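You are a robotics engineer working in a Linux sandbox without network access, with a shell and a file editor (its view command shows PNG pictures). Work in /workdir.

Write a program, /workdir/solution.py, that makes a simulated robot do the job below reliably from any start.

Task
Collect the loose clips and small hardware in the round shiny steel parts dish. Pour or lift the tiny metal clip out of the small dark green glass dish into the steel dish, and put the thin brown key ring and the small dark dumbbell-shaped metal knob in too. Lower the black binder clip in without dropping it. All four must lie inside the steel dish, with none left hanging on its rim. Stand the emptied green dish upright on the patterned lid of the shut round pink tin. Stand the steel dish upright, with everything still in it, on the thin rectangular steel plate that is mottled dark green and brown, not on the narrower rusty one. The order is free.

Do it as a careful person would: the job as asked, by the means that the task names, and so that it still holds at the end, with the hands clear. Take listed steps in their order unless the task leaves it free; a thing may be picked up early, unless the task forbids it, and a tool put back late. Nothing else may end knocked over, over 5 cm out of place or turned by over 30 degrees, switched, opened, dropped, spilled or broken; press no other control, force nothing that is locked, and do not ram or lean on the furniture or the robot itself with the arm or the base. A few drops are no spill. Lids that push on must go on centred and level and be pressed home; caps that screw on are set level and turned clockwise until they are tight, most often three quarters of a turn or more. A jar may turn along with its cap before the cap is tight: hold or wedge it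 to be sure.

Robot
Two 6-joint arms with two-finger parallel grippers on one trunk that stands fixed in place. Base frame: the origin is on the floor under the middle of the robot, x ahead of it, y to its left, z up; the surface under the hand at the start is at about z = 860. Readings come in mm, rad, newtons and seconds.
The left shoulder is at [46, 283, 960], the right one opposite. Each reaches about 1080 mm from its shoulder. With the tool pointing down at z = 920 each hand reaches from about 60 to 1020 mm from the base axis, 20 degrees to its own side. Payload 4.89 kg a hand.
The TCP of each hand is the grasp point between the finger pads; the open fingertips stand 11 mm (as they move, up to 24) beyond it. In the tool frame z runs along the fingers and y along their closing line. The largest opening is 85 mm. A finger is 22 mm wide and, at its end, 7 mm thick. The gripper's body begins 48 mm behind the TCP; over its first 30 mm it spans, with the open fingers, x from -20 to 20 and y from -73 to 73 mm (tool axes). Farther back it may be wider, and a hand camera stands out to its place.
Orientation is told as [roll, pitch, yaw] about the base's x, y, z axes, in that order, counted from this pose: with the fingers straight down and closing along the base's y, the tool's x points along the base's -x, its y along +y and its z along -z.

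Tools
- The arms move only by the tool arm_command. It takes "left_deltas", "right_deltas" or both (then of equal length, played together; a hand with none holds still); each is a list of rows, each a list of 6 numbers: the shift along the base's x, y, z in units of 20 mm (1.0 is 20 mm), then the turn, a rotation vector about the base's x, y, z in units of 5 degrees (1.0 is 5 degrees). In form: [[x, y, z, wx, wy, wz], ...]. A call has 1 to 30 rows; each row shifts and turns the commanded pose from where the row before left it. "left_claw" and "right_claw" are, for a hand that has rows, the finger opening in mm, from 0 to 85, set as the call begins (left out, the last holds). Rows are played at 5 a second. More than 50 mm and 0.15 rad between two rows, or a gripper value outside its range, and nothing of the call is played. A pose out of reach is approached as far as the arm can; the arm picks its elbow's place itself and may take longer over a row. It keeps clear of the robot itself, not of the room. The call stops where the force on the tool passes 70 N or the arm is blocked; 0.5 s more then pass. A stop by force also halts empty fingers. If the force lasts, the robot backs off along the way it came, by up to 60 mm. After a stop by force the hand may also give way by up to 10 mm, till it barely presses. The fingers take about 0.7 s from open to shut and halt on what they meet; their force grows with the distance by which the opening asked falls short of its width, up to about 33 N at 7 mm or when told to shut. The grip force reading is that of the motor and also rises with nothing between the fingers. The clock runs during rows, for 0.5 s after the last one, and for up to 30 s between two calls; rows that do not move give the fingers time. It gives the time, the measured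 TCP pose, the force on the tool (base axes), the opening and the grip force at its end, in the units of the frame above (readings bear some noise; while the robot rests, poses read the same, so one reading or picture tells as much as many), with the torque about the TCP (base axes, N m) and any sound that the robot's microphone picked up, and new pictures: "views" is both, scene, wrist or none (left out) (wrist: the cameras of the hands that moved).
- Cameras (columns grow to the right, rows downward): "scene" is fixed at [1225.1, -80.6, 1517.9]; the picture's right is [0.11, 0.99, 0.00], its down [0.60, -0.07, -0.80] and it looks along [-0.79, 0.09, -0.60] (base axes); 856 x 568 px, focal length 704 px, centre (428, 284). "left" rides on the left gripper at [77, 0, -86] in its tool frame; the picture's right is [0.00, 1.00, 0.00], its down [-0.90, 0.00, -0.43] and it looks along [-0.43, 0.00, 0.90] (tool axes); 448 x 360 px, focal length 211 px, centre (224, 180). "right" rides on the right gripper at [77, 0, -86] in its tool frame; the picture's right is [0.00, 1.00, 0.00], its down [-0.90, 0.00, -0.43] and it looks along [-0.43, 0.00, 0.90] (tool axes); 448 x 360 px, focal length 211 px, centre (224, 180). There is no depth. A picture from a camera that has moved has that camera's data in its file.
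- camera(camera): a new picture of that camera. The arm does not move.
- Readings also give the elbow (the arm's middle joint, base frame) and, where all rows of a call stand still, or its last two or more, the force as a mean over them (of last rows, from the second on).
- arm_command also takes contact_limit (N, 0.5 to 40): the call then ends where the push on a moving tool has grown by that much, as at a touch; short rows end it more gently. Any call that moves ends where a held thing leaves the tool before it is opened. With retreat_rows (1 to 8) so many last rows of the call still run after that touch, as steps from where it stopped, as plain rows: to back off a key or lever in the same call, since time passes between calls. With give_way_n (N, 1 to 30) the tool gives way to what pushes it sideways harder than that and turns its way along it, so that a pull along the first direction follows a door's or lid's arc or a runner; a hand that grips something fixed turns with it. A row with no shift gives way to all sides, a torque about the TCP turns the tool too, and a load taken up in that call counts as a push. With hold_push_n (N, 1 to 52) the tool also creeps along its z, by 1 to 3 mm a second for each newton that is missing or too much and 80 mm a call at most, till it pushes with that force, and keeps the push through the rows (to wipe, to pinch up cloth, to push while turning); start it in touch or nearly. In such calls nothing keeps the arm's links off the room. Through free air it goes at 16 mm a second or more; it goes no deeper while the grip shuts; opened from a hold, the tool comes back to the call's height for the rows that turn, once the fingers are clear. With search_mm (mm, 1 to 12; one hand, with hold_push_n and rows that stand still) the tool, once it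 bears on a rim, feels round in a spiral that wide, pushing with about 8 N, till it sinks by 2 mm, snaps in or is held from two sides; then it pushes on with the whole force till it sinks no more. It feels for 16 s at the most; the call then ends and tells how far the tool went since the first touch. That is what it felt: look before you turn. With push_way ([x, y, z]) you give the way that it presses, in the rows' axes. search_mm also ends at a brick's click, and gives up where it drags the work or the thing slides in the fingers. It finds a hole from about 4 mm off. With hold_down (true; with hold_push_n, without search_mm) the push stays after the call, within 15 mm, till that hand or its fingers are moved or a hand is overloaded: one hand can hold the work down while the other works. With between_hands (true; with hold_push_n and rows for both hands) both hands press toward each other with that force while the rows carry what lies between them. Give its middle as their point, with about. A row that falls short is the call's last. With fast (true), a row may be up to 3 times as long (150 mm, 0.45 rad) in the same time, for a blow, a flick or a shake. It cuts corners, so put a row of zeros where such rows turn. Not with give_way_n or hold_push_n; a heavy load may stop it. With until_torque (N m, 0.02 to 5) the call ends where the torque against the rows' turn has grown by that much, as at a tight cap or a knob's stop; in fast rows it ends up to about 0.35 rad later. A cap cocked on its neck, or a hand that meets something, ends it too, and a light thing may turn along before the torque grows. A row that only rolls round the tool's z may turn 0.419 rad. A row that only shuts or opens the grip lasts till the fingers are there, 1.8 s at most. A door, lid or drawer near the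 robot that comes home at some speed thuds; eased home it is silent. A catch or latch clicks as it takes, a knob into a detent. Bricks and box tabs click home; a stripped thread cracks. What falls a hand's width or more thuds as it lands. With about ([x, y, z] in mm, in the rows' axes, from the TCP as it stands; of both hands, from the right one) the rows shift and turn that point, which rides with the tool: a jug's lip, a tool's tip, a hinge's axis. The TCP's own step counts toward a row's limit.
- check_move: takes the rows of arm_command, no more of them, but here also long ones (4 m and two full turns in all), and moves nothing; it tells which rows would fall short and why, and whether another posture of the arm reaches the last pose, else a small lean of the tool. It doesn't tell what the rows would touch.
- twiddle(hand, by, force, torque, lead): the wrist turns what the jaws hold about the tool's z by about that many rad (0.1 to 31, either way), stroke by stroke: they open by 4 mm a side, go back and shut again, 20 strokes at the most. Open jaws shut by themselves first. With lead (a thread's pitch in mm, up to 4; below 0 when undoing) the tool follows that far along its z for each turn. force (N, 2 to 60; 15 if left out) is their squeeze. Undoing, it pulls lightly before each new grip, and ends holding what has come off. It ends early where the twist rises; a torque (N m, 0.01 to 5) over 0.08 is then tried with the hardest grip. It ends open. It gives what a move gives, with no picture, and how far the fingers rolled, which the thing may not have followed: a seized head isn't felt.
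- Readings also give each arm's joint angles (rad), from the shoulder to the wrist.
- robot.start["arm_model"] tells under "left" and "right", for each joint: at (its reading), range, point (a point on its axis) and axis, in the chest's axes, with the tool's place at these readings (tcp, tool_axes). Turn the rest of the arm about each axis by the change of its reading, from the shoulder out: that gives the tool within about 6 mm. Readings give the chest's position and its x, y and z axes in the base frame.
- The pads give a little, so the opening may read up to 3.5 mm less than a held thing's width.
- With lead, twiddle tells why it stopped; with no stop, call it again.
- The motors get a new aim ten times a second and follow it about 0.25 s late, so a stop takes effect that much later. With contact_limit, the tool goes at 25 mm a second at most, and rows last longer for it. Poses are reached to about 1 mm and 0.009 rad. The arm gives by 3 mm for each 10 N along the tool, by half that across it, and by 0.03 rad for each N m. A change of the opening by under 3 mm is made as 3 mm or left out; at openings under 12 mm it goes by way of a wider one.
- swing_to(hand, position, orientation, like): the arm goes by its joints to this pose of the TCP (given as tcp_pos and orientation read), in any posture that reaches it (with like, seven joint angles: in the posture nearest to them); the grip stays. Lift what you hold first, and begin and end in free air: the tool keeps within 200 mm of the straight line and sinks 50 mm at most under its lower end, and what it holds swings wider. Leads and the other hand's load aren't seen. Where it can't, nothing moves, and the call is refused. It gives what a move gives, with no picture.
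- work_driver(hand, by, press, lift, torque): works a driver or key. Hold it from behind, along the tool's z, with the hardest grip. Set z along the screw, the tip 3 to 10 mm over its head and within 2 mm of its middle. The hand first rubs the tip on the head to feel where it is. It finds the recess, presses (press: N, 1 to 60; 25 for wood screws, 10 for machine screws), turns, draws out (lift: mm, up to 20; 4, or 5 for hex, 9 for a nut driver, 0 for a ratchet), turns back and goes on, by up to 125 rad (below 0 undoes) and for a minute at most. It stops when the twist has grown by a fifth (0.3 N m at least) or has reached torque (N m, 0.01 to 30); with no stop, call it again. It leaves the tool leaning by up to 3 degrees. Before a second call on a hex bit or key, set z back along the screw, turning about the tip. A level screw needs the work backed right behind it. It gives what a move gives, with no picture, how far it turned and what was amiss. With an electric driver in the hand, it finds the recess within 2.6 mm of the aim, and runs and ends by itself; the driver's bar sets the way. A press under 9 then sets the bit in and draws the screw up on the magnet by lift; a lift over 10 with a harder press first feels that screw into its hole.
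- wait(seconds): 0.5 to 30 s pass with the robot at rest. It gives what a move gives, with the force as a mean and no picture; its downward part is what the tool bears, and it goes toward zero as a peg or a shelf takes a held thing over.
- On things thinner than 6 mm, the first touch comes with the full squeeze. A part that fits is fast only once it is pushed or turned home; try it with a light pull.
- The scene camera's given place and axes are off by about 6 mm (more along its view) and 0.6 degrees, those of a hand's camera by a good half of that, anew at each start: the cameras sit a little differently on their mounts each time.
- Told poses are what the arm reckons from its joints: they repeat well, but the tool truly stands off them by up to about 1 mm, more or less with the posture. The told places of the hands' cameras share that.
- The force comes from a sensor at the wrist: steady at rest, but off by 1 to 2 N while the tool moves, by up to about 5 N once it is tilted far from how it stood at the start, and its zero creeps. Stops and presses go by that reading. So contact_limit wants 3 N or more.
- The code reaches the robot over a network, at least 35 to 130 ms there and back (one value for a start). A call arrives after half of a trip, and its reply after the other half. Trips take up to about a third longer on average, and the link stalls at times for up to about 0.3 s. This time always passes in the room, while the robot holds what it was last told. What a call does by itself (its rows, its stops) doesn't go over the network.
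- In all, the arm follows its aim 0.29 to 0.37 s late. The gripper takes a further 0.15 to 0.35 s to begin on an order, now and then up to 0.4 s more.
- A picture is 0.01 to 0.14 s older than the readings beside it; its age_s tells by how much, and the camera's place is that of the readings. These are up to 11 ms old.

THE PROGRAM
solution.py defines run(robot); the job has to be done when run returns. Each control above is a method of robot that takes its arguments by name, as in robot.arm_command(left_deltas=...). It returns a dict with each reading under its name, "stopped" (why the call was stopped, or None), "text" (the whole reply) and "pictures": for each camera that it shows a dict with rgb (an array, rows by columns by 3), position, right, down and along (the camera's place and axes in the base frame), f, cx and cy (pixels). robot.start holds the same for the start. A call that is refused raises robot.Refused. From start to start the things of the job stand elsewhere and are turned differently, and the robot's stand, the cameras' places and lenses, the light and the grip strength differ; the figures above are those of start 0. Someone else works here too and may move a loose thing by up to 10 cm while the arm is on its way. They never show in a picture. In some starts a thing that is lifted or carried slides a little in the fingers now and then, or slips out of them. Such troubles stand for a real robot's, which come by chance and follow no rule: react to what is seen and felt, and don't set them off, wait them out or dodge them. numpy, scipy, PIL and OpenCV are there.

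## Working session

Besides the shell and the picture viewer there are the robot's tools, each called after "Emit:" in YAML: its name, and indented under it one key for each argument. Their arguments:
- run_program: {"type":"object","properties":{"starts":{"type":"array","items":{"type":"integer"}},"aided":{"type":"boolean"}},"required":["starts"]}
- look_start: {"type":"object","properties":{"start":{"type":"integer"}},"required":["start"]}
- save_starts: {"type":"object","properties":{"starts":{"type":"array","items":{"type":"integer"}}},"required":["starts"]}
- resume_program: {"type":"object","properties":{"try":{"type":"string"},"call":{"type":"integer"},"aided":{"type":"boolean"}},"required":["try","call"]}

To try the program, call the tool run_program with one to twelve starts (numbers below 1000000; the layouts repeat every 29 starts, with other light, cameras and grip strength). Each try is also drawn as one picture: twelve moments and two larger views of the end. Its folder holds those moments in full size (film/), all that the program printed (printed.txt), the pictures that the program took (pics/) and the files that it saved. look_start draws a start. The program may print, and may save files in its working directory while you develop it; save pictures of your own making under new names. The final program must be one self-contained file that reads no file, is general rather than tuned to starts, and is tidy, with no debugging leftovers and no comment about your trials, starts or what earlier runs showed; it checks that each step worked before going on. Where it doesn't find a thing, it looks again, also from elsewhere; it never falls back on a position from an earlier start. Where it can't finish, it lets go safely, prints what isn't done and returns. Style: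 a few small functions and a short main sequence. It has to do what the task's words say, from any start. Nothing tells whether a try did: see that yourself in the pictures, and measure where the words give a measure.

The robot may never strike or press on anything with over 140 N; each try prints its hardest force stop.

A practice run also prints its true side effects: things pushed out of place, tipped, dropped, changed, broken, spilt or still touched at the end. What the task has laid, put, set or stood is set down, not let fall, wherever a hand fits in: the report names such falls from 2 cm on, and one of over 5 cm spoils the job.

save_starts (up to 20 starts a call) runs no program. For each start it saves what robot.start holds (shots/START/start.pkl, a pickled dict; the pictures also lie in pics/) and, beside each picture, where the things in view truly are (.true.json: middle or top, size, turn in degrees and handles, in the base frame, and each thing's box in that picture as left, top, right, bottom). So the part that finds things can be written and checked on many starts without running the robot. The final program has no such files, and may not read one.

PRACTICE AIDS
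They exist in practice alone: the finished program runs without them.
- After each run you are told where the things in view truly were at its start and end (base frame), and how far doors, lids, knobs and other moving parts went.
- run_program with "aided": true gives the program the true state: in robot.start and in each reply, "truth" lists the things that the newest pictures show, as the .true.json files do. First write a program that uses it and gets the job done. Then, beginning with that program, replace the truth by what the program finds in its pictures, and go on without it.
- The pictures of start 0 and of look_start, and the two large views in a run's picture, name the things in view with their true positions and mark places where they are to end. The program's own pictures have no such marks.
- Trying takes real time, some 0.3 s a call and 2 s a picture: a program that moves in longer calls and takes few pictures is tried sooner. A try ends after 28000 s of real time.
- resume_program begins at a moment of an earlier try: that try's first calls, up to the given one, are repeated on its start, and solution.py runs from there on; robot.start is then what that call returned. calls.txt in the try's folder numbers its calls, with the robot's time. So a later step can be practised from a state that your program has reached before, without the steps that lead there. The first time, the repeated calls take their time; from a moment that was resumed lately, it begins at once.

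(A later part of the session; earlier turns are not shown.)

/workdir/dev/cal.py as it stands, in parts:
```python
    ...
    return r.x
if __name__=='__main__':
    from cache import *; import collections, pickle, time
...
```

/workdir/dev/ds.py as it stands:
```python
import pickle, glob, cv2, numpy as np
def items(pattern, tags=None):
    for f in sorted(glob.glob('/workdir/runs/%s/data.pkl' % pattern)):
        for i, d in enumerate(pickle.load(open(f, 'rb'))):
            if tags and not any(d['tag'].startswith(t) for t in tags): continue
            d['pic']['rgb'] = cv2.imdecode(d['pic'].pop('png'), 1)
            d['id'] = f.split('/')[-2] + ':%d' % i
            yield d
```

Emit:
run_program:
  starts: [100,101,102,103,104,105,106,107,108,109]

```text
start 100: the program ran to its end; ended at 366 s after 187 calls; force stops 0; side effects: none; picture: runs/014_start100/film.png
truly, at the start (base frame, mm): binder clip middle [653.0, -135.0, 871.0], turned 103.0 degrees; steel parts dish middle [471.0, -26.0, 881.0], turned 173.0 degrees; metal clip middle [550.0, 200.0, 868.0], turned 90.0 degrees; key ring middle [421.0, -356.0, 864.0], turned -122.0 degrees; metal knob middle [716.0, 151.0, 871.0], turned 90.0 degrees; dark green dish middle [550.0, 200.0, 866.0], turned 90.0 degrees; tin lid middle [682.0, 323.0, 876.0], turned 90.0 degrees; green steel plate middle [641.0, -170.0, 861.0], turned 92.0 degrees; clip jaw middle [547.0, 197.0, 872.0], turned to -0.0 degrees (shut 0.0, open 25.0); scale pan middle [695.0, 25.0, 972.0], slid to 0.0 (shut 0.0, open 20.0); clip handle middle [665.0, -133.0, 873.0], turned to -0.0 degrees (shut 0.0, open 32.0); round tin middle [682.0, 323.0, 869.0], turned 90.0 degrees; black power test lead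 middle [629.0, 482.0, 883.0]; long bolt middle [711.0, -87.0, 868.0], turned 90.0 degrees; round steel block middle [692.0, 101.0, 877.0], turned 90.0 degrees; spring scale middle [716.0, 23.0, 904.0], turned 84.0 degrees
truly, at the end (base frame, mm): binder clip middle [647.0, -144.0, 885.0], turned 7.0 degrees; steel parts dish middle [636.0, -169.0, 883.0], turned 178.0 degrees; metal clip middle [633.0, -191.0, 879.0], turned 52.0 degrees; key ring middle [604.0, -175.0, 880.0], turned 98.0 degrees; metal knob middle [659.0, -190.0, 887.0], turned 94.0 degrees; dark green dish middle [680.0, 324.0, 885.0], turned 89.0 degrees; tin lid middle [682.0, 323.0, 876.0], turned 90.0 degrees; green steel plate middle [641.0, -170.0, 861.0], turned 92.0 degrees; black power test lead middle [629.0, 482.0, 883.0]; hinge leaf middle [638.0, -488.0, 862.0], turned 76.0 degrees; hinge leaf middle [650.0, -452.0, 862.0], turned 98.0 degrees; hinge leaf middle [651.0, -524.0, 862.0], turned 110.0 degrees; round tin middle [682.0, 323.0, 869.0], turned 90.0 degrees
truly, parts that move: clip jaw turns from 0 (shut) to 25 (open) degrees: -0 at the start, -0 to -0 on the way, -0 at the end; scale pan slides from 0 (shut) to 20 (open) mm: 0 at the start, 0 to 0 on the way, 0 at the end; clip handle turns from 0 (shut) to 32 (open) degrees: -0 at the start, -0 to -0 on the way, -0 at the end; supply switch turns from -12 (shut) to 12 (open) degrees: -12 at the start, -12 to -12 on the way, -12 at the end; up key slides from 0 (shut) to 1 (open) mm: -0 at the start, -0 to -0 on the way, -0 at the end; preset store key slides from 0 (shut) to 1 (open) mm: -0 at the start, -0 to -0 on the way, -0 at the end; right key slides from 0 (shut) to 1 (open) mm: -0 at the start, -0 to -0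 on the way, -0 at the end
366 All done.

start 101: the program ran to its end; ended at 364 s after 191 calls; force stops 0; side effects: none; picture: runs/014_start101/film.png
truly, at the start (base frame, mm): binder clip middle [511.0, -261.0, 871.0], turned -77.0 degrees; steel parts dish middle [506.0, 112.0, 881.0], turned -178.0 degrees; metal clip middle [600.0, 250.0, 868.0], turned 90.0 degrees; key ring middle [553.0, -96.0, 864.0], turned 152.0 degrees; metal knob middle [766.0, 201.0, 871.0], turned 90.0 degrees; dark green dish middle [600.0, 250.0, 866.0], turned 90.0 degrees; tin lid middle [732.0, 373.0, 876.0], turned 90.0 degrees; green steel plate middle [523.0, -226.0, 861.0], turned -88.0 degrees; clip handle middle [499.0, -263.0, 873.0], turned to -0.0 degrees (shut 0.0, open 32.0); clip jaw middle [597.0, 247.0, 872.0], turned to -0.0 degrees (shut 0.0, open 25.0); scale pan middle [745.0, 75.0, 972.0], slid to 0.0 (shut 0.0, open 20.0); round tin middle [732.0, 373.0, 869.0], turned 90.0 degrees; long bolt middle [761.0, -37.0, 868.0], turned 90.0 degrees; round steel block middle [742.0, 151.0, 877.0], turned 90.0 degrees; black power test lead middle [679.0, 532.0, 883.0]; spring scale middle [766.0, 73.0, 904.0], turned 84.0 degrees
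truly, at the end (base frame, mm): binder clip middle [540.0, -205.0, 885.0], turned -1.0 degrees; steel parts dish middle [524.0, -226.0, 883.0], turned -180.0 degrees; metal clip middle [521.0, -246.0, 879.0], turned 46.0 degrees; key ring middle [492.0, -228.0, 880.0], turned 91.0 degrees; metal knob middle [548.0, -247.0, 887.0], turned 87.0 degrees; dark green dish middle [733.0, 373.0, 885.0], turned 90.0 degrees; tin lid middle [732.0, 373.0, 876.0], turned 90.0 degrees; green steel plate middle [523.0, -226.0, 861.0], turned -88.0 degrees; clip jaw middle [517.0, -246.0, 883.0], turned to -0.0 degrees (shut 0.0, open 25.0); clip handle middle [540.0, -217.0, 887.0], turned to -0.0 degrees (shut 0.0, open 32.0); black power test lead middle [679.0, 532.0, 883.0]; figure-eight plug middle [700.0, -550.0, 897.0], turned 90.0 degrees; hinge leaf middle [688.0, -438.0, 862.0], turned 76.0 degrees; hinge leaf middle [701.0, -474.0, 862.0], turned 110.0 degrees; hinge leaf middle [700.0, -402.0, 862.0], turned 98.0 degrees
truly, parts that move: clip handle turns from 0 (shut) to 32 (open) degrees: -0 at the start, -0 to -0 on the way, -0 at the end; clip jaw turns from 0 (shut) to 25 (open) degrees: -0 at the start, -0 to -0 on the way, -0 at the end; scale pan slides from 0 (shut) to 20 (open) mm: 0 at the start, 0 to 0 on the way, 0 at the end; supply switch turns from -12 (shut) to 12 (open) degrees: -12 at the start, -12 to -12 on the way, -12 at the end; home key slides from 0 (shut) to 1 (open) mm: -0 at the start, -0 to -0 on the way, -0 at the end
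364 All done.

start 102: the program ran to its end; ended at 364 s after 191 calls; force stops 0; side effects: none; picture: runs/014_start102/film.png
truly, at the start (base frame, mm): binder clip middle [723.0, -233.0, 871.0], turned 103.0 degrees; steel parts dish middle [377.0, 85.0, 881.0], turned -4.0 degrees; metal clip middle [550.0, 250.0, 868.0], turned 90.0 degrees; key ring middle [469.0, -243.0, 864.0], turned -119.0 degrees; metal knob middle [716.0, 201.0, 871.0], turned 90.0 degrees; dark green dish middle [550.0, 250.0, 866.0], turned 90.0 degrees; tin lid middle [682.0, 373.0, 876.0], turned 90.0 degrees; green steel plate middle [711.0, -268.0, 861.0], turned 91.0 degrees; clip jaw middle [547.0, 247.0, 872.0], turned to -0.0 degrees (shut 0.0, open 25.0); scale pan middle [695.0, 75.0, 972.0], slid to 0.0 (shut 0.0, open 20.0); clip handle middle [735.0, -231.0, 873.0], turned to -0.0 degrees (shut 0.0, open 32.0); long bolt middle [711.0, -37.0, 868.0], turned 90.0 degrees; gasket eye middle [757.0, -76.0, 871.0], turned 88.0 degrees; spring scale middle [716.0, 73.0, 904.0], turned 84.0 degrees; round tin middle [682.0, 373.0, 869.0], turned 90.0 degrees; thin white lead middle [777.0, -56.0, 868.0]
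truly, at the end (base frame, mm): binder clip middle [717.0, -241.0, 885.0], turned 7.0 degrees; steel parts dish middle [706.0, -268.0, 883.0], turned 0.0 degrees; metal clip middle [704.0, -286.0, 879.0], turned 52.0 degrees; key ring middle [674.0, -272.0, 880.0], turned 98.0 degrees; metal knob middle [730.0, -288.0, 887.0], turned 93.0 degrees; dark green dish middle [682.0, 374.0, 885.0], turned 88.0 degrees; tin lid middle [682.0, 373.0, 876.0], turned 90.0 degrees; green steel plate middle [711.0, -268.0, 861.0], turned 91.0 degrees; black power test lead middle [629.0, 532.0, 883.0]; figure-eight plug middle [650.0, -550.0, 897.0], turned 90.0 degrees; hinge leaf middle [638.0, -438.0, 862.0], turned 76.0 degrees; hinge leaf middle [651.0, -474.0, 862.0], turned 110.0 degrees; hinge leaf middle [650.0, -402.0, 862.0], turned 98.0 degrees; round tin middle [682.0, 373.0, 869.0], turned 90.0 degrees
truly, parts that move: clip jaw turns from 0 (shut) to 25 (open) degrees: -0 at the start, -0 to -0 on the way, -0 at the end; scale pan slides from 0 (shut) to 20 (open) mm: 0 at the start, 0 to 0 on the way, 0 at the end; clip handle turns from 0 (shut) to 32 (open) degrees: -0 at the start, -0 to -0 on the way, -0 at the end; supply switch turns from -12 (shut) to 12 (open) degrees: -12 at the start, -12 to -12 on the way, -12 at the end; preset store key slides from 0 (shut) to 1 (open) mm: -0 at the start, -0 to -0 on the way, -0 at the end; home key slides from 0 (shut) to 1 (open) mm: -0 at the start, -0 to -0 on the way, -0 at the end
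364 All done.

start 103: the program ran to its end; ended at 451 s after 273 calls; force stops 0; side effects: none; picture: runs/014_start103/film.png
truly, at the start (base frame, mm): binder clip middle [590.0, -286.0, 871.0], turned -49.0 degrees; steel parts dish middle [353.0, -55.0, 881.0], turned 49.0 degrees; metal clip middle [550.0, 150.0, 868.0], turned 90.0 degrees; key ring middle [494.0, -441.0, 864.0], turned 24.0 degrees; metal knob middle [716.0, 101.0, 871.0], turned 90.0 degrees; dark green dish middle [550.0, 150.0, 866.0], turned 90.0 degrees; tin lid middle [682.0, 273.0, 876.0], turned 90.0 degrees; green steel plate middle [584.0, -250.0, 861.0], turned -60.0 degrees; clip jaw middle [547.0, 147.0, 872.0], turned to -0.0 degrees (shut 0.0, open 25.0); round tin middle [682.0, 273.0, 869.0], turned 90.0 degrees; black power test lead middle [629.0, 432.0, 883.0]; scale pan middle [695.0, -25.0, 972.0], slid to 0.0 (shut 0.0, open 20.0); clip handle middle [581.0, -294.0, 873.0], turned to -0.0 degrees (shut 0.0, open 32.0); round steel block middle [692.0, 51.0, 877.0], turned 90.0 degrees; spring scale middle [716.0, -27.0, 904.0], turned 84.0 degrees; wrapped cable hank middle [779.0, 175.0, 882.0], turned 90.0 degrees
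truly, at the end (base frame, mm): binder clip middle [589.0, -233.0, 885.0], turned 3.0 degrees; steel parts dish middle [582.0, -250.0, 883.0], turned 52.0 degrees; metal clip middle [579.0, -271.0, 881.0], turned 52.0 degrees; key ring middle [550.0, -254.0, 880.0], turned 95.0 degrees; metal knob middle [608.0, -272.0, 890.0], turned 92.0 degrees; dark green dish middle [681.0, 274.0, 885.0], turned 89.0 degrees; tin lid middle [682.0, 273.0, 876.0], turned 90.0 degrees; green steel plate middle [584.0, -250.0, 861.0], turned -60.0 degrees; black power test lead middle [629.0, 432.0, 883.0]; clip jaw middle [575.0, -272.0, 884.0], turned to -0.0 degrees (shut 0.0, open 25.0); hinge leaf middle [638.0, -538.0, 862.0], turned 76.0 degrees; 12 volt supply middle [635.0, 634.0, 905.0], turned 0.0 degrees; hinge leaf middle [650.0, -502.0, 862.0], turned 98.0 degrees; hinge leaf middle [651.0, -574.0, 862.0], turned 110.0 degrees; clip handle middle [589.0, -245.0, 887.0], turned to -0.0 degrees (shut 0.0, open 32.0); figure-eight plug middle [650.0, -650.0, 897.0], turned 90.0 degrees
truly, parts that move: clip jaw turns from 0 (shut) to 25 (open) degrees: -0 at the start, -0 to 10.9 on the way, -0 at the end; scale pan slides from 0 (shut) to 20 (open) mm: 0 at the start, 0 to 0 on the way, 0 at the end; clip handle turns from 0 (shut) to 32 (open) degrees: -0 at the start, -0 to -0 on the way, -0 at the end; supply switch turns from -12 (shut) to 12 (open) degrees: -12 at the start, -12 to -12 on the way, -12 at the end; record button slides from 0 (shut) to 2 (open) mm: -0 at the start, -0 to -0 on the way, -0 at the end; up key slides from 0 (shut) to 1 (open) mm: -0 at the start, -0 to -0 on the way, -0 at the end; right key slides from 0 (shut) to 1 (open) mm: -0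 at the start, -0 to -0 on the way, -0 at the end; preset store key slides from 0 (shut) to 1 (open) mm: -0 at the start, -0 to -0 on the way, -0 at the end
225 Could not put the metal clip in the steel dish: it did not come to rest in the steel dish
451 All done.

start 104: the program ran to its end; ended at 354 s after 187 calls; force stops 0; side effects: none; picture: runs/014_start104/film.png
truly, at the start (base frame, mm): binder clip middle [570.0, -404.0, 871.0], turned -41.0 degrees; steel parts dish middle [477.0, -13.0, 881.0], turned 78.0 degrees; metal clip middle [600.0, 200.0, 868.0], turned 90.0 degrees; key ring middle [360.0, -211.0, 864.0], turned 116.0 degrees; metal knob middle [766.0, 151.0, 871.0], turned 90.0 degrees; dark green dish middle [600.0, 200.0, 866.0], turned 90.0 degrees; tin lid middle [732.0, 323.0, 876.0], turned 90.0 degrees; green steel plate middle [559.0, -369.0, 861.0], turned -52.0 degrees; clip handle middle [562.0, -413.0, 873.0], turned to -0.0 degrees (shut 0.0, open 32.0); scale pan middle [745.0, 25.0, 972.0], slid to 0.0 (shut 0.0, open 20.0); long bolt middle [761.0, -87.0, 868.0], turned 90.0 degrees; hinge leaf middle [700.0, -452.0, 862.0], turned 98.0 degrees; clip jaw middle [597.0, 197.0, 872.0], turned to -0.0 degrees (shut 0.0, open 25.0); hinge leaf middle [688.0, -488.0, 862.0], turned 76.0 degrees; thin white lead middle [827.0, -106.0, 868.0]; thin white lead middle [830.0, -105.0, 868.0]
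truly, at the end (base frame, mm): binder clip middle [580.0, -343.0, 885.0], turned 0.0 degrees; steel parts dish middle [562.0, -367.0, 883.0], turned 77.0 degrees; metal clip middle [561.0, -386.0, 879.0], turned 47.0 degrees; key ring middle [531.0, -372.0, 880.0], turned 92.0 degrees; metal knob middle [587.0, -391.0, 887.0], turned 88.0 degrees; dark green dish middle [732.0, 323.0, 885.0], turned 90.0 degrees; tin lid middle [732.0, 323.0, 876.0], turned 90.0 degrees; green steel plate middle [559.0, -369.0, 861.0], turned -52.0 degrees; clip jaw middle [557.0, -385.0, 883.0], turned to -0.0 degrees (shut 0.0, open 25.0); clip handle middle [580.0, -355.0, 887.0], turned to -0.0 degrees (shut 0.0, open 32.0); black power test lead middle [679.0, 482.0, 883.0]; hinge leaf middle [688.0, -488.0, 862.0], turned 76.0 degrees; figure-eight plug middle [700.0, -600.0, 897.0], turned 90.0 degrees; hinge leaf middle [700.0, -452.0, 862.0], turned 98.0 degrees; hinge leaf middle [701.0, -524.0, 862.0], turned 110.0 degrees; 12 volt supply middle [685.0, 684.0, 905.0], turned 0.0 degrees
truly, parts that move: clip handle turns from 0 (shut) to 32 (open) degrees: -0 at the start, -0 to -0 on the way, -0 at the end; scale pan slides from 0 (shut) to 20 (open) mm: 0 at the start, 0 to 0 on the way, 0 at the end; clip jaw turns from 0 (shut) to 25 (open) degrees: -0 at the start, -0 to -0 on the way, -0 at the end; supply switch turns from -12 (shut) to 12 (open) degrees: -12 at the start, -12 to -12 on the way, -12 at the end; preset store key slides from 0 (shut) to 1 (open) mm: -0 at the start, -0 to -0 on the way, -0 at the end; right key slides from 0 (shut) to 1 (open) mm: -0 at the start, -0 to -0 on the way, -0 at the end; home key slides from 0 (shut) to 1 (open) mm: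 -0 at the start, -0 to -0 on the way, -0 at the end
354 All done.

start 105: the program ran to its end; ended at 344 s after 187 calls; force stops 0; side effects: none; picture: runs/014_start105/film.png
truly, at the start (base frame, mm): binder clip middle [630.0, -172.0, 871.0], turned 87.0 degrees; steel parts dish middle [358.0, -43.0, 881.0], turned 35.0 degrees; metal clip middle [550.0, 200.0, 868.0], turned 90.0 degrees; key ring middle [460.0, -233.0, 864.0], turned -170.0 degrees; metal knob middle [716.0, 151.0, 871.0], turned 90.0 degrees; dark green dish middle [550.0, 200.0, 866.0], turned 90.0 degrees; tin lid middle [682.0, 323.0, 876.0], turned 90.0 degrees; green steel plate middle [609.0, -202.0, 861.0], turned 75.0 degrees; clip jaw middle [547.0, 197.0, 872.0], turned to -0.0 degrees (shut 0.0, open 25.0); scale pan middle [695.0, 25.0, 972.0], slid to 0.0 (shut 0.0, open 20.0); clip handle middle [642.0, -173.0, 873.0], turned to -0.0 degrees (shut 0.0, open 32.0); round tin middle [682.0, 323.0, 869.0], turned 90.0 degrees; round steel block middle [692.0, 101.0, 877.0], turned 90.0 degrees; spring scale middle [716.0, 23.0, 904.0], turned 84.0 degrees; long bolt middle [711.0, -87.0, 868.0], turned 90.0 degrees; black power test lead middle [629.0, 482.0, 883.0]
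truly, at the end (base frame, mm): binder clip middle [622.0, -177.0, 885.0], turned 0.0 degrees; steel parts dish middle [606.0, -201.0, 883.0], turned 36.0 degrees; metal clip middle [603.0, -222.0, 879.0], turned 48.0 degrees; key ring middle [574.0, -204.0, 880.0], turned 92.0 degrees; metal knob middle [629.0, -221.0, 887.0], turned 89.0 degrees; dark green dish middle [681.0, 322.0, 885.0], turned 89.0 degrees; tin lid middle [682.0, 323.0, 876.0], turned 90.0 degrees; green steel plate middle [609.0, -202.0, 861.0], turned 75.0 degrees; black power test lead middle [629.0, 482.0, 883.0]; hinge leaf middle [638.0, -488.0, 862.0], turned 76.0 degrees; figure-eight plug middle [650.0, -600.0, 897.0], turned 90.0 degrees; hinge leaf middle [650.0, -452.0, 862.0], turned 98.0 degrees; hinge leaf middle [651.0, -524.0, 862.0], turned 110.0 degrees; clip jaw middle [599.0, -222.0, 883.0], turned to -0.0 degrees (shut 0.0, open 25.0); round tin middle [682.0, 323.0, 869.0], turned 90.0 degrees
truly, parts that move: clip jaw turns from 0 (shut) to 25 (open) degrees: -0 at the start, -0 to -0 on the way, -0 at the end; scale pan slides from 0 (shut) to 20 (open) mm: 0 at the start, 0 to 0 on the way, 0 at the end; clip handle turns from 0 (shut) to 32 (open) degrees: -0 at the start, -0 to -0 on the way, -0 at the end; supply switch turns from -12 (shut) to 12 (open) degrees: -12 at the start, -12 to -12 on the way, -12 at the end; up key slides from 0 (shut) to 1 (open) mm: -0 at the start, -0 to -0 on the way, -0 at the end; preset store key slides from 0 (shut) to 1 (open) mm: -0 at the start, -0 to -0 on the way, -0 at the end; right key slides from 0 (shut) to 1 (open) mm: -0 at the start, -0 to -0 on the way, -0 at the end
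344 All done.

start 106: the program ran to its end; ended at 357 s after 187 calls; force stops 0; side effects: none; picture: runs/014_start106/film.png
truly, at the start (base frame, mm): binder clip middle [644.0, -354.0, 871.0], turned -68.0 degrees; steel parts dish middle [423.0, -18.0, 881.0], turned 101.0 degrees; metal clip middle [550.0, 150.0, 868.0], turned 90.0 degrees; key ring middle [427.0, -204.0, 864.0], turned -161.0 degrees; metal knob middle [716.0, 101.0, 871.0], turned 90.0 degrees; dark green dish middle [550.0, 150.0, 866.0], turned 90.0 degrees; tin lid middle [682.0, 273.0, 876.0], turned 90.0 degrees; green steel plate middle [651.0, -318.0, 861.0], turned -80.0 degrees; clip jaw middle [547.0, 147.0, 872.0], turned to -0.0 degrees (shut 0.0, open 25.0); round tin middle [682.0, 273.0, 869.0], turned 90.0 degrees; scale pan middle [695.0, -25.0, 972.0], slid to 0.0 (shut 0.0, open 20.0); round steel block middle [692.0, 51.0, 877.0], turned 90.0 degrees; black power test lead middle [629.0, 432.0, 883.0]; spring scale middle [716.0, -27.0, 904.0], turned 84.0 degrees; wrapped cable hank middle [779.0, 175.0, 882.0], turned 90.0 degrees; clip handle middle [633.0, -358.0, 873.0], turned to -0.0 degrees (shut 0.0, open 32.0)
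truly, at the end (base frame, mm): binder clip middle [665.0, -294.0, 885.0], turned 1.0 degrees; steel parts dish middle [649.0, -317.0, 883.0], turned 103.0 degrees; metal clip middle [648.0, -335.0, 879.0], turned 51.0 degrees; key ring middle [618.0, -319.0, 880.0], turned 93.0 degrees; metal knob middle [674.0, -338.0, 887.0], turned 90.0 degrees; dark green dish middle [681.0, 275.0, 885.0], turned 89.0 degrees; tin lid middle [682.0, 273.0, 876.0], turned 90.0 degrees; green steel plate middle [651.0, -318.0, 861.0], turned -80.0 degrees; red test plug middle [605.0, 595.0, 963.0], turned 90.0 degrees; black power test lead middle [629.0, 432.0, 883.0]; hinge leaf middle [638.0, -538.0, 862.0], turned 76.0 degrees; 12 volt supply middle [635.0, 634.0, 905.0], turned 0.0 degrees; supply switch middle [669.0, 566.0, 908.0], turned to -12.0 degrees (shut -12.0, open 12.0); hinge leaf middle [650.0, -502.0, 862.0], turned 98.0 degrees; clip jaw middle [643.0, -336.0, 883.0], turned to -0.0 degrees (shut 0.0, open 25.0); hinge leaf middle [651.0, -574.0, 862.0], turned 110.0 degrees
truly, parts that move: clip jaw turns from 0 (shut) to 25 (open) degrees: -0 at the start, -0 to 0.3 on the way, -0 at the end; scale pan slides from 0 (shut) to 20 (open) mm: 0 at the start, 0 to 0 on the way, 0 at the end; clip handle turns from 0 (shut) to 32 (open) degrees: -0 at the start, -0 to -0 on the way, -0 at the end; supply switch turns from -12 (shut) to 12 (open) degrees: -12 at the start, -12 to -12 on the way, -12 at the end; home key slides from 0 (shut) to 1 (open) mm: -0 at the start, -0 to -0 on the way, -0 at the end
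357 All done.

start 107: the program ran to its end; ended at 346 s after 187 calls; force stops 0; side effects: none; picture: runs/014_start107/film.png
truly, at the start (base frame, mm): binder clip middle [618.0, -272.0, 871.0], turned -30.0 degrees; steel parts dish middle [492.0, -10.0, 881.0], turned 161.0 degrees; metal clip middle [600.0, 200.0, 868.0], turned 90.0 degrees; key ring middle [410.0, -167.0, 864.0], turned 119.0 degrees; metal knob middle [766.0, 151.0, 871.0], turned 90.0 degrees; dark green dish middle [600.0, 200.0, 866.0], turned 90.0 degrees; tin lid middle [732.0, 323.0, 876.0], turned 90.0 degrees; green steel plate middle [601.0, -239.0, 861.0], turned -41.0 degrees; clip jaw middle [597.0, 197.0, 872.0], turned to -0.0 degrees (shut 0.0, open 25.0); clip handle middle [612.0, -282.0, 873.0], turned to -0.0 degrees (shut 0.0, open 32.0); scale pan middle [745.0, 25.0, 972.0], slid to 0.0 (shut 0.0, open 20.0); round tin middle [732.0, 323.0, 869.0], turned 90.0 degrees; round steel block middle [742.0, 101.0, 877.0], turned 90.0 degrees; long bolt middle [761.0, -87.0, 868.0], turned 90.0 degrees; black power test lead middle [679.0, 482.0, 883.0]; spring scale middle [766.0, 23.0, 904.0], turned 84.0 degrees
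truly, at the end (base frame, mm): binder clip middle [620.0, -215.0, 885.0], turned -3.0 degrees; steel parts dish middle [604.0, -238.0, 883.0], turned 158.0 degrees; metal clip middle [599.0, -259.0, 879.0], turned 45.0 degrees; key ring middle [571.0, -240.0, 880.0], turned 90.0 degrees; metal knob middle [626.0, -262.0, 887.0], turned 85.0 degrees; dark green dish middle [732.0, 325.0, 885.0], turned 90.0 degrees; tin lid middle [732.0, 323.0, 876.0], turned 90.0 degrees; green steel plate middle [601.0, -239.0, 861.0], turned -41.0 degrees; red test plug middle [655.0, 645.0, 963.0], turned 90.0 degrees; black power test lead middle [679.0, 482.0, 883.0]; clip jaw middle [595.0, -259.0, 883.0], turned to -0.0 degrees (shut 0.0, open 25.0); hinge leaf middle [688.0, -488.0, 862.0], turned 76.0 degrees; figure-eight plug middle [700.0, -600.0, 897.0], turned 90.0 degrees; hinge leaf middle [700.0, -452.0, 862.0], turned 98.0 degrees; hinge leaf middle [701.0, -524.0, 862.0], turned 110.0 degrees; clip handle middle [620.0, -226.0, 887.0], turned to -0.0 degrees (shut 0.0, open 32.0)
truly, parts that move: clip jaw turns from 0 (shut) to 25 (open) degrees: -0 at the start, -0 to -0 on the way, -0 at the end; clip handle turns from 0 (shut) to 32 (open) degrees: -0 at the start, -0 to -0 on the way, -0 at the end; scale pan slides from 0 (shut) to 20 (open) mm: 0 at the start, 0 to 0 on the way, 0 at the end; supply switch turns from -12 (shut) to 12 (open) degrees: -12 at the start, -12 to -12 on the way, -12 at the end; up key slides from 0 (shut) to 1 (open) mm: -0 at the start, -0 to -0 on the way, -0 at the end; right key slides from 0 (shut) to 1 (open) mm: -0 at the start, -0 to -0 on the way, -0 at the end; preset store key slides from 0 (shut) to 1 (open) mm: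 -0 at the start, -0 to -0 on the way, -0 at the end; home key slides from 0 (shut) to 1 (open) mm: -0 at the start, -0 to -0 on the way, -0 at the end
346 All done.

start 108: the program ran to its end; ended at 369 s after 192 calls; force stops 0; side effects: none; picture: runs/014_start108/film.png
truly, at the start (base frame, mm): binder clip middle [533.0, -316.0, 871.0], turned -134.0 degrees; steel parts dish middle [301.0, 136.0, 881.0], turned -157.0 degrees; metal clip middle [500.0, 200.0, 868.0], turned 90.0 degrees; key ring middle [403.0, -161.0, 864.0], turned 142.0 degrees; metal knob middle [666.0, 151.0, 871.0], turned 90.0 degrees; dark green dish middle [500.0, 200.0, 866.0], turned 90.0 degrees; tin lid middle [632.0, 323.0, 876.0], turned 90.0 degrees; green steel plate middle [569.0, -307.0, 861.0], turned -145.0 degrees; scale pan middle [645.0, 25.0, 972.0], slid to 0.0 (shut 0.0, open 20.0); clip jaw middle [497.0, 197.0, 872.0], turned to -0.0 degrees (shut 0.0, open 25.0); spring scale middle [666.0, 23.0, 904.0], turned 84.0 degrees; clip handle middle [525.0, -308.0, 873.0], turned to -0.0 degrees (shut 0.0, open 32.0); long bolt middle [661.0, -87.0, 868.0], turned 90.0 degrees; round tin middle [632.0, 323.0, 869.0], turned 90.0 degrees; gasket eye middle [707.0, -126.0, 871.0], turned 88.0 degrees; round steel block middle [642.0, 101.0, 877.0], turned 90.0 degrees
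truly, at the end (base frame, mm): binder clip middle [583.0, -282.0, 885.0], turned 2.0 degrees; steel parts dish middle [569.0, -306.0, 883.0], turned -155.0 degrees; metal clip middle [565.0, -327.0, 879.0], turned 49.0 degrees; key ring middle [537.0, -311.0, 880.0], turned 92.0 degrees; metal knob middle [593.0, -327.0, 887.0], turned 90.0 degrees; dark green dish middle [632.0, 323.0, 885.0], turned 88.0 degrees; tin lid middle [632.0, 323.0, 876.0], turned 90.0 degrees; green steel plate middle [569.0, -307.0, 861.0], turned -145.0 degrees; red test plug middle [555.0, 645.0, 963.0], turned 90.0 degrees; black power test lead middle [579.0, 482.0, 883.0]; hinge leaf middle [588.0, -488.0, 862.0], turned 76.0 degrees; clip jaw middle [561.0, -327.0, 883.0], turned to -0.0 degrees (shut 0.0, open 25.0); figure-eight plug middle [600.0, -600.0, 897.0], turned 90.0 degrees; hinge leaf middle [600.0, -452.0, 862.0], turned 98.0 degrees; hinge leaf middle [601.0, -524.0, 862.0], turned 110.0 degrees; supply switch middle [619.0, 616.0, 908.0], turned to -12.0 degrees (shut -12.0, open 12.0)
truly, parts that move: scale pan slides from 0 (shut) to 20 (open) mm: 0 at the start, 0 to 0 on the way, 0 at the end; clip jaw turns from 0 (shut) to 25 (open) degrees: -0 at the start, -0 to -0 on the way, -0 at the end; clip handle turns from 0 (shut) to 32 (open) degrees: -0 at the start, -0 to -0 on the way, -0 at the end; supply switch turns from -12 (shut) to 12 (open) degrees: -12 at the start, -12 to -12 on the way, -12 at the end; blue right key slides from 0 (shut) to 1 (open) mm: -0 at the start, -0 to -0 on the way, -0 at the end; home key slides from 0 (shut) to 1 (open) mm: -0 at the start, -0 to -0 on the way, -0 at the end; left key slides from 0 (shut) to 1 (open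) mm: -0 at the start, -0 to -0 on the way, -0 at the end; blue up key slides from 0 (shut) to 1 (open) mm: -0 at the start, -0 to -0 on the way, -0 at the end
368 All done.

start 109: the program ran to its end; ended at 559 s after 309 calls; force stops 0; side effects: none; picture: runs/014_start109/film.png
truly, at the start (base frame, mm): binder clip middle [668.0, -270.0, 871.0], turned -158.0 degrees; steel parts dish middle [542.0, -89.0, 881.0], turned -18.0 degrees; metal clip middle [600.0, 200.0, 868.0], turned 90.0 degrees; key ring middle [518.0, -230.0, 864.0], turned 52.0 degrees; metal knob middle [766.0, 151.0, 871.0], turned 90.0 degrees; dark green dish middle [600.0, 200.0, 866.0], turned 90.0 degrees; tin lid middle [732.0, 323.0, 876.0], turned 90.0 degrees; green steel plate middle [704.0, -276.0, 861.0], turned -169.0 degrees; clip handle middle [663.0, -259.0, 873.0], turned to -0.0 degrees (shut 0.0, open 32.0); scale pan middle [745.0, 25.0, 972.0], slid to 0.0 (shut 0.0, open 20.0); clip jaw middle [597.0, 197.0, 872.0], turned to -0.0 degrees (shut 0.0, open 25.0); long bolt middle [761.0, -87.0, 868.0], turned 90.0 degrees; spring scale middle [766.0, 23.0, 904.0], turned 84.0 degrees; thin white lead middle [827.0, -106.0, 868.0]; thin white lead middle [830.0, -105.0, 868.0]; hinge leaf middle [700.0, -452.0, 862.0], turned 98.0 degrees
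truly, at the end (base frame, mm): binder clip middle [532.0, -66.0, 883.0], turned 1.0 degrees; steel parts dish middle [542.0, -89.0, 881.0], turned -18.0 degrees; metal clip middle [538.0, -108.0, 877.0], turned 47.0 degrees; key ring middle [535.0, -183.0, 864.0], turned 56.0 degrees; metal knob middle [566.0, -112.0, 885.0], turned 88.0 degrees; dark green dish middle [600.0, 200.0, 866.0], turned 90.0 degrees; tin lid middle [732.0, 323.0, 876.0], turned 90.0 degrees; green steel plate middle [704.0, -276.0, 861.0], turned -169.0 degrees; black power test lead middle [679.0, 482.0, 883.0]; hinge leaf middle [688.0, -488.0, 862.0], turned 76.0 degrees; figure-eight plug middle [700.0, -600.0, 897.0], turned 90.0 degrees; hinge leaf middle [700.0, -452.0, 862.0], turned 98.0 degrees; hinge leaf middle [701.0, -524.0, 862.0], turned 110.0 degrees
truly, parts that move: clip handle turns from 0 (shut) to 32 (open) degrees: -0 at the start, -0 to -0 on the way, -0 at the end; scale pan slides from 0 (shut) to 20 (open) mm: 0 at the start, 0 to 0 on the way, 0 at the end; clip jaw turns from 0 (shut) to 25 (open) degrees: -0 at the start, -0 to -0 on the way, -0 at the end; supply switch turns from -12 (shut) to 12 (open) degrees: -12 at the start, -12 to -12 on the way, -12 at the end; home key slides from 0 (shut) to 1 (open) mm: -0 at the start, -0 to -0 on the way, -0 at the end; blue up key slides from 0 (shut) to 1 (open) mm: -0 at the start, -0 to -0 on the way, -0 at the end; blue right key slides from 0 (shut) to 1 (open) mm: -0 at the start, -0 to -0 on the way, -0 at the end; blue enter key slides from 0 (shut) to 1 (open) mm: -0 at the start, -0 to -0 on the way, -0 at the end
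183 Could not put the key ring in the steel dish: it did not come to rest in the steel dish
231 Could not put the key ring in the steel dish: it did not come to rest in the steel dish
259 Could not put the key ring in the steel dish: the fingers did not shut on it
463 Could not put the key ring in the steel dish: the key ring was not found
559 Not done: put the key ring in the steel dish; stand the green dish on the tin; stand the steel dish on the plate
```

```bash
cd /workdir/runs; cat > /workdir/dev/show <<'E'
#!/bin/bash
grep -v ' r 190 ' /workdir/runs/$1/log.txt | sed 's/ T \[[^]]*\]//; s/ [0-9.]*s pic/ pic/; s/claw None//' | cut -c1-150 | awk -v a=$2 -v b=$3 '$1>=a && $1<=b'
E
chmod +x /workdir/dev/show; echo == 109; ../dev/show 014_start109 85 290; echo == 103; ../dev/show 014_start103 180 330
```

```text
== 109
  85.8   call 52 right [ 666.2 -261.6 1030.2] open 64.4 F [-0.5, 0.2, 0.8] claw 64 
  92.2   call 55 right [ 666.2 -263.7  879.8] open 64.4 F [0.1, -0.4, 1.9]  touch
  95.3   call 57 right [ 666.6 -263.6  884.7] open 51.7 F [-0.5, -0.8, 3.7] claw 0 
 103.6   locate steel dish r 120 at [548. -88.] -> 0.59 [525.  -80.5] 0  pic 23
 104.7   locate steel dish r 120 at [525. -80.] -> 0.52 [520.5 -86.5] 0  pic 24
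 105.7   locate steel dish r 120 at [520. -86.] -> 0.56 [522. -88.] 0  pic 25
 109.2   call 67 right [532.1 -73.3 897.2] open 50.0 F [0.2, -1.1, 1.2]  touch
 110.6   call 68 right [532.1 -73.3 897.2] open 58.0 F [0.0, -1.6, 1.3] claw 58 
 112.0   not_bare True
 112.0 STEP put the key ring in the steel dish
 116.6   locate steel dish r 100 at [522. -88.] -> 0.74 [540. -97.] 0  pic 27
 148.1   locate key ring r 100 at [ 584. -238.] -> 0.61 [ 546. -200.] 32  pic 28
 151.1   locate key ring r 100 at [ 546. -200.] -> 0.61 [ 531.  -210.5] 32  pic 29
 156.1   call 79 right [ 530.5 -211.2 1029.9] open 25.9 F [0.4, -0.6, 0.8] claw 26 
 161.9   call 82 right [ 531.1 -210.5  883.9] open 25.9 F [-0.6, 0.2, 1.9]  touch
 164.2   call 84 right [ 531.8 -211.   884.4] open 8.5 F [-0.1, 0.5, 1.6] claw 0 
 168.8   locate steel dish r 120 at [540. -97.] -> 0.76 [ 550.5 -103. ] 0  pic 30
 169.8   locate steel dish r 120 at [ 550. -103.] -> 0.75 [ 553.5 -100. ] 0  pic 31
 171.7   call 91 right [519.4 -82.2 916. ] open 8.8 F [-0.3, 0.0, 1.5]  touch
 173.6   locate steel dish r 120 at [ 554. -100.] -> 0.76 [552.  -98.5] 0  pic 32
 175.3   call 95 right [522.2 -79.  916.1] open 8.8 F [-0.2, -0.6, 1.7]  touch
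 177.2   locate steel dish r 120 at [552. -98.] -> 0.71 [ 556.5 -103. ] 0  pic 33
 178.3   locate steel dish r 120 at [ 556. -103.] -> 0.76 [550.5 -94. ] 0  pic 34
 180.7   locate steel dish r 120 at [550. -94.] -> 0.60 [567.  -83.5] 0  pic 35
 183.0   locate steel dish r 120 at [567. -84.] -> 0.78 [547.5 -94. ] 0  pic 36
 183.0 !! Could not put the key ring in the steel dish: it did not come to rest in the steel dish
 191.3   call 111 right [ 531.8 -211.7  884.3] open 8.8 F [0.2, -0.2, 2.1]  touch
 192.7   call 112 right [ 531.8 -211.7  884.3] open 25.2 F [0.3, -0.1, 1.8] claw 24.8 
 196.2   locate steel dish r 100 at [548. -94.] -> 0.75 [543.  -89.5] 0  pic 37
 198.4   locate key ring r 100 at [ 531. -210.] -> 0.59 [ 531. -212.] 40  pic 38
 207.9   call 121 right [ 530.7 -212.   884.2] open 25.2 F [0.1, 0.8, 1.8]  touch
 211.2   call 123 right [ 530.9 -213.4  885.2] open 8.5 F [0.0, -0.7, 0.6] claw 0 
 215.8   locate steel dish r 120 at [543. -90.] -> 0.78 [ 547.5 -101.5] 0  pic 39
 216.7   locate steel dish r 120 at [ 548. -102.] -> 0.75 [ 553.5 -101.5] 0  pic 40
 217.6   locate steel dish r 120 at [ 554. -102.] -> 0.75 [ 552. -100.] 0  pic 41
 219.3   call 132 right [523.  -79.9 915.3] open 8.5 F [-0.2, -0.5, 2.5]  touch
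 221.2   locate steel dish r 120 at [ 552. -100.] -> 0.71 [ 556.5 -103. ] 0  pic 42
 224.0   call 137 right [515.2 -94.1 907.1] open 8.5 F [-0.3, -0.1, 2.3]  touch
 226.3   locate steel dish r 120 at [ 556. -103.] -> 0.76 [550.5 -94. ] 0  pic 43
 228.7   locate steel dish r 120 at [550. -94.] -> 0.62 [567.  -83.5] 0  pic 44
 231.1   locate steel dish r 120 at [567. -84.] -> 0.79 [547.5 -94. ] 0  pic 45
 231.1 !! Could not put the key ring in the steel dish: it did not come to rest in the steel dish
 239.3   call 151 right [ 530.7 -213.2  885.1] open 8.5 F [0.2, 0.4, 1.5]  touch
 241.0   call 152 right [ 530.7 -213.2  885.1] open 24.8 F [0.4, 0.5, 0.6] claw 24.5 
 244.6   locate steel dish r 100 at [548. -94.] -> 0.75 [544.5 -89.5] 0  pic 46
 246.0   locate key ring r 100 at [ 531. -212.] -> 0.55 [ 532.5 -212. ] 40  pic 47
 255.5   call 161 right [ 532.4 -212.1  885.7] open 24.8 F [-0.5, -0.4, 2.8]  touch
 257.8   call 163 right [ 532.4 -211.9  886.1] open 0.0 F [-0.5, -0.6, 1.2] claw 0 
 259.2   call 164 right [ 532.4 -211.9  886.1] open 24.8 F [-0.4, -0.5, 0.9] claw 24.8 
 259.2 !! Could not put the key ring in the steel dish: the fingers did not shut on it
 262.7   locate steel dish r 100 at [544. -90.] -> 0.76 [543.  -89.5] 0  pic 48
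 264.1   locate key ring r 100 at [ 532. -212.] -> 0.48 [ 562.5 -173. ] 40  pic 49
 267.1   locate key ring r 100 at [ 562. -173.] -> 0.26 [ 552.  -162.5] 40  pic 50
 271.1   locate key ring r 100 at [ 442. -212.] -> 0.30 [ 537. -182.] 160  pic 51
 275.2   locate key ring r 100 at [ 532. -122.] -> 0.30 [ 535.5 -168.5] 40  pic 52
 279.3   locate key ring r 100 at [ 622. -212.] -> 0.24 [ 613.5 -287. ] 344  pic 53
 283.3   locate key ring r 100 at [ 532. -302.] -> 0.26 [ 468.  -363.5] 224  pic 54
== 103
 182.5   call 95 left [ 547.3  146.3 1030.9] open 30.0 F [0.7, 0.1, -0.4] claw 30 
 187.6   call 98 left [547.1 146.3 888.7] open 30.0 F [0.5, -0.2, 0.9]  touch
 190.1   call 100 left [547.1 146.2 892. ] open 8.4 F [-0.1, -0.1, -0.1] claw 0 
 196.5   locate steel dish r 120 at [352. -56.] -> 0.66 [354.  -54.5] 0  pic 31
 198.7   call 105 left [348.4 -76.9 910.3] open 8.4 F [0.7, -0.1, 0.7]  touch
 200.8   locate steel dish r 120 at [354. -54.] -> 0.66 [354.  -54.5] 0  pic 32
 202.9   call 109 left [350.2 -74.7 910.8] open 8.4 F [0.1, -0.5, -0.4]  touch
 204.9   locate steel dish r 120 at [354. -54.] -> 0.66 [354.  -54.5] 0  pic 33
 207.1   call 113 left [349.9 -74.5 910.6] open 8.4 F [-0.1, 0.3, 0.2]  touch
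 209.0   locate steel dish r 120 at [354. -54.] -> 0.67 [354.  -54.5] 0  pic 34
 211.1   call 117 left [358.5 -74.6 910.6] open 8.4 F [-0.4, -0.6, 0.5]  touch
 213.0   locate steel dish r 120 at [354. -54.] -> 0.66 [354.  -54.5] 0  pic 35
 215.1   call 121 left [342.9 -71.  912. ] open 8.4 F [0.4, -0.4, 0.1]  touch
 217.2   locate steel dish r 120 at [354. -54.] -> 0.59 [354.  -54.5] 0  pic 36
 218.4   call 125 left [358.1 -34.6 932.4] open 8.4 F [0.6, -0.1, 0.1]  touch
 221.3   locate steel dish r 120 at [354. -54.] -> 0.66 [354.  -54.5] 0  pic 37
 223.4   call 130 left [349.6 -73.8 909.2] open 8.4 F [-0.2, 0.0, 0.7]  touch
 224.6 !! Could not put the metal clip in the steel dish: it did not come to rest in the steel dish
 234.5   call 136 left [546.5 146.1 893.3] open 8.4 F [0.4, -0.2, 1.1]  touch
 236.1   call 137 left [546.5 146.  893.3] open 24.4 F [0.3, -0.1, 0.3] claw 24.4 
 243.0   locate steel dish r 100 at [354. -54.] -> 0.74 [352.5 -54.5] 0  pic 38
 249.2   locate metal clip r 100 at [548. 146.] -> 0.91 [546. 145.] 132  pic 39
 253.8   call 146 left [ 545.9  145.5 1029.3] open 30.4 F [0.0, -0.2, -0.6] claw 30 
 259.2   call 149 left [546.2 145.  888.6] open 30.4 F [-0.4, -0.8, 0.9]  touch
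 261.7   call 151 left [546.1 145.  891.9] open 8.4 F [0.3, -0.5, 0.7] claw 0 
 268.1   locate steel dish r 120 at [352. -54.] -> 0.66 [354.  -54.5] 0  pic 40
 270.2   call 156 left [349.2 -73.7 913.4] open 8.4 F [0.3, -0.4, 0.4]  touch
 272.1   locate steel dish r 120 at [354. -54.] -> 0.67 [354.  -54.5] 0  pic 41
 274.1   call 160 left [349.8 -74.7 911.4] open 8.4 F [0.3, -0.6, 0.9]  touch
 276.0   locate steel dish r 120 at [354. -54.] -> 0.67 [354.  -54.5] 0  pic 42
 278.2   call 164 left [350.  -75.2 910.7] open 7.2 F [0.4, -0.3, 0.1]  touch
 280.1   locate steel dish r 120 at [354. -54.] -> 0.67 [354.  -54.5] 0  pic 43
 282.2   call 168 left [358.8 -73.8 910.9] open 7.2 F [0.2, -0.3, 0.8]  touch
 284.1   locate steel dish r 120 at [354. -54.] -> 0.67 [352.5 -54.5] 0  pic 44
 286.3   call 172 left [341.5 -71.5 910.8] open 7.2 F [0.6, -0.3, 1.0]  touch
 288.4   locate steel dish r 120 at [352. -54.] -> 0.57 [354.  -54.5] 0  pic 45
 289.5   call 176 left [356.8 -34.5 933.3] open 7.2 F [-0.1, 0.0, 0.1]  touch
 292.4   locate steel dish r 120 at [354. -54.] -> 0.66 [354.  -54.5] 0  pic 46
 295.6   call 182 left [349.7 -75.2 905.9] open 7.2 F [0.1, -0.6, 1.1]  touch
 297.1   call 183 left [349.7 -75.2 905.9] open 16.8 F [-0.1, 0.0, 0.5] claw 16.5 
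 298.5   not_bare True
 298.5 STEP put the knob in the steel dish
 305.9   locate steel dish r 100 at [354. -54.] -> 0.74 [352.5 -54.5] 0  pic 48
 319.7   locate knob r 100 at [717. 100.] -> 0.82 [715.5 100. ] 90  pic 49
 325.5   call 194 left [ 715.1   98.4 1028.6] open 38.0 F [0.6, 0.5, 0.3] claw 38 
```

```bash
cd /workdir/dev; cat > t11.py <<'E'
from ds import *
import sys
def mont(run, idx, out='a.png', cols=4):
    its=list(items(run)); ims=[]
    for i in idx:
        im=np.ascontiguousarray(its[i]['pic']['rgb'][...,::-1]); cv2.putText(im,str(i),(5,20),0,.6,(0,255,255),2); ims.append(im)
    while len(ims)%cols: ims.append(ims[0]*0)
    cv2.imwrite(out,np.vstack([np.hstack(ims[i:i+cols]) for i in range(0,len(ims),cols)]))
if __name__=='__main__': mont(sys.argv[1],[int(x) for x in sys.argv[2].split(',')],sys.argv[3] if len(sys.argv)>3 else 'a.png',int(sys.argv[4]) if len(sys.argv)>4 else 3)
E
python t11.py 014_start109 4,5,6,7 a.png 2; python t11.py 014_start103 23,24,27,28,31,48 b.png 3
```

```text
(no output)
```

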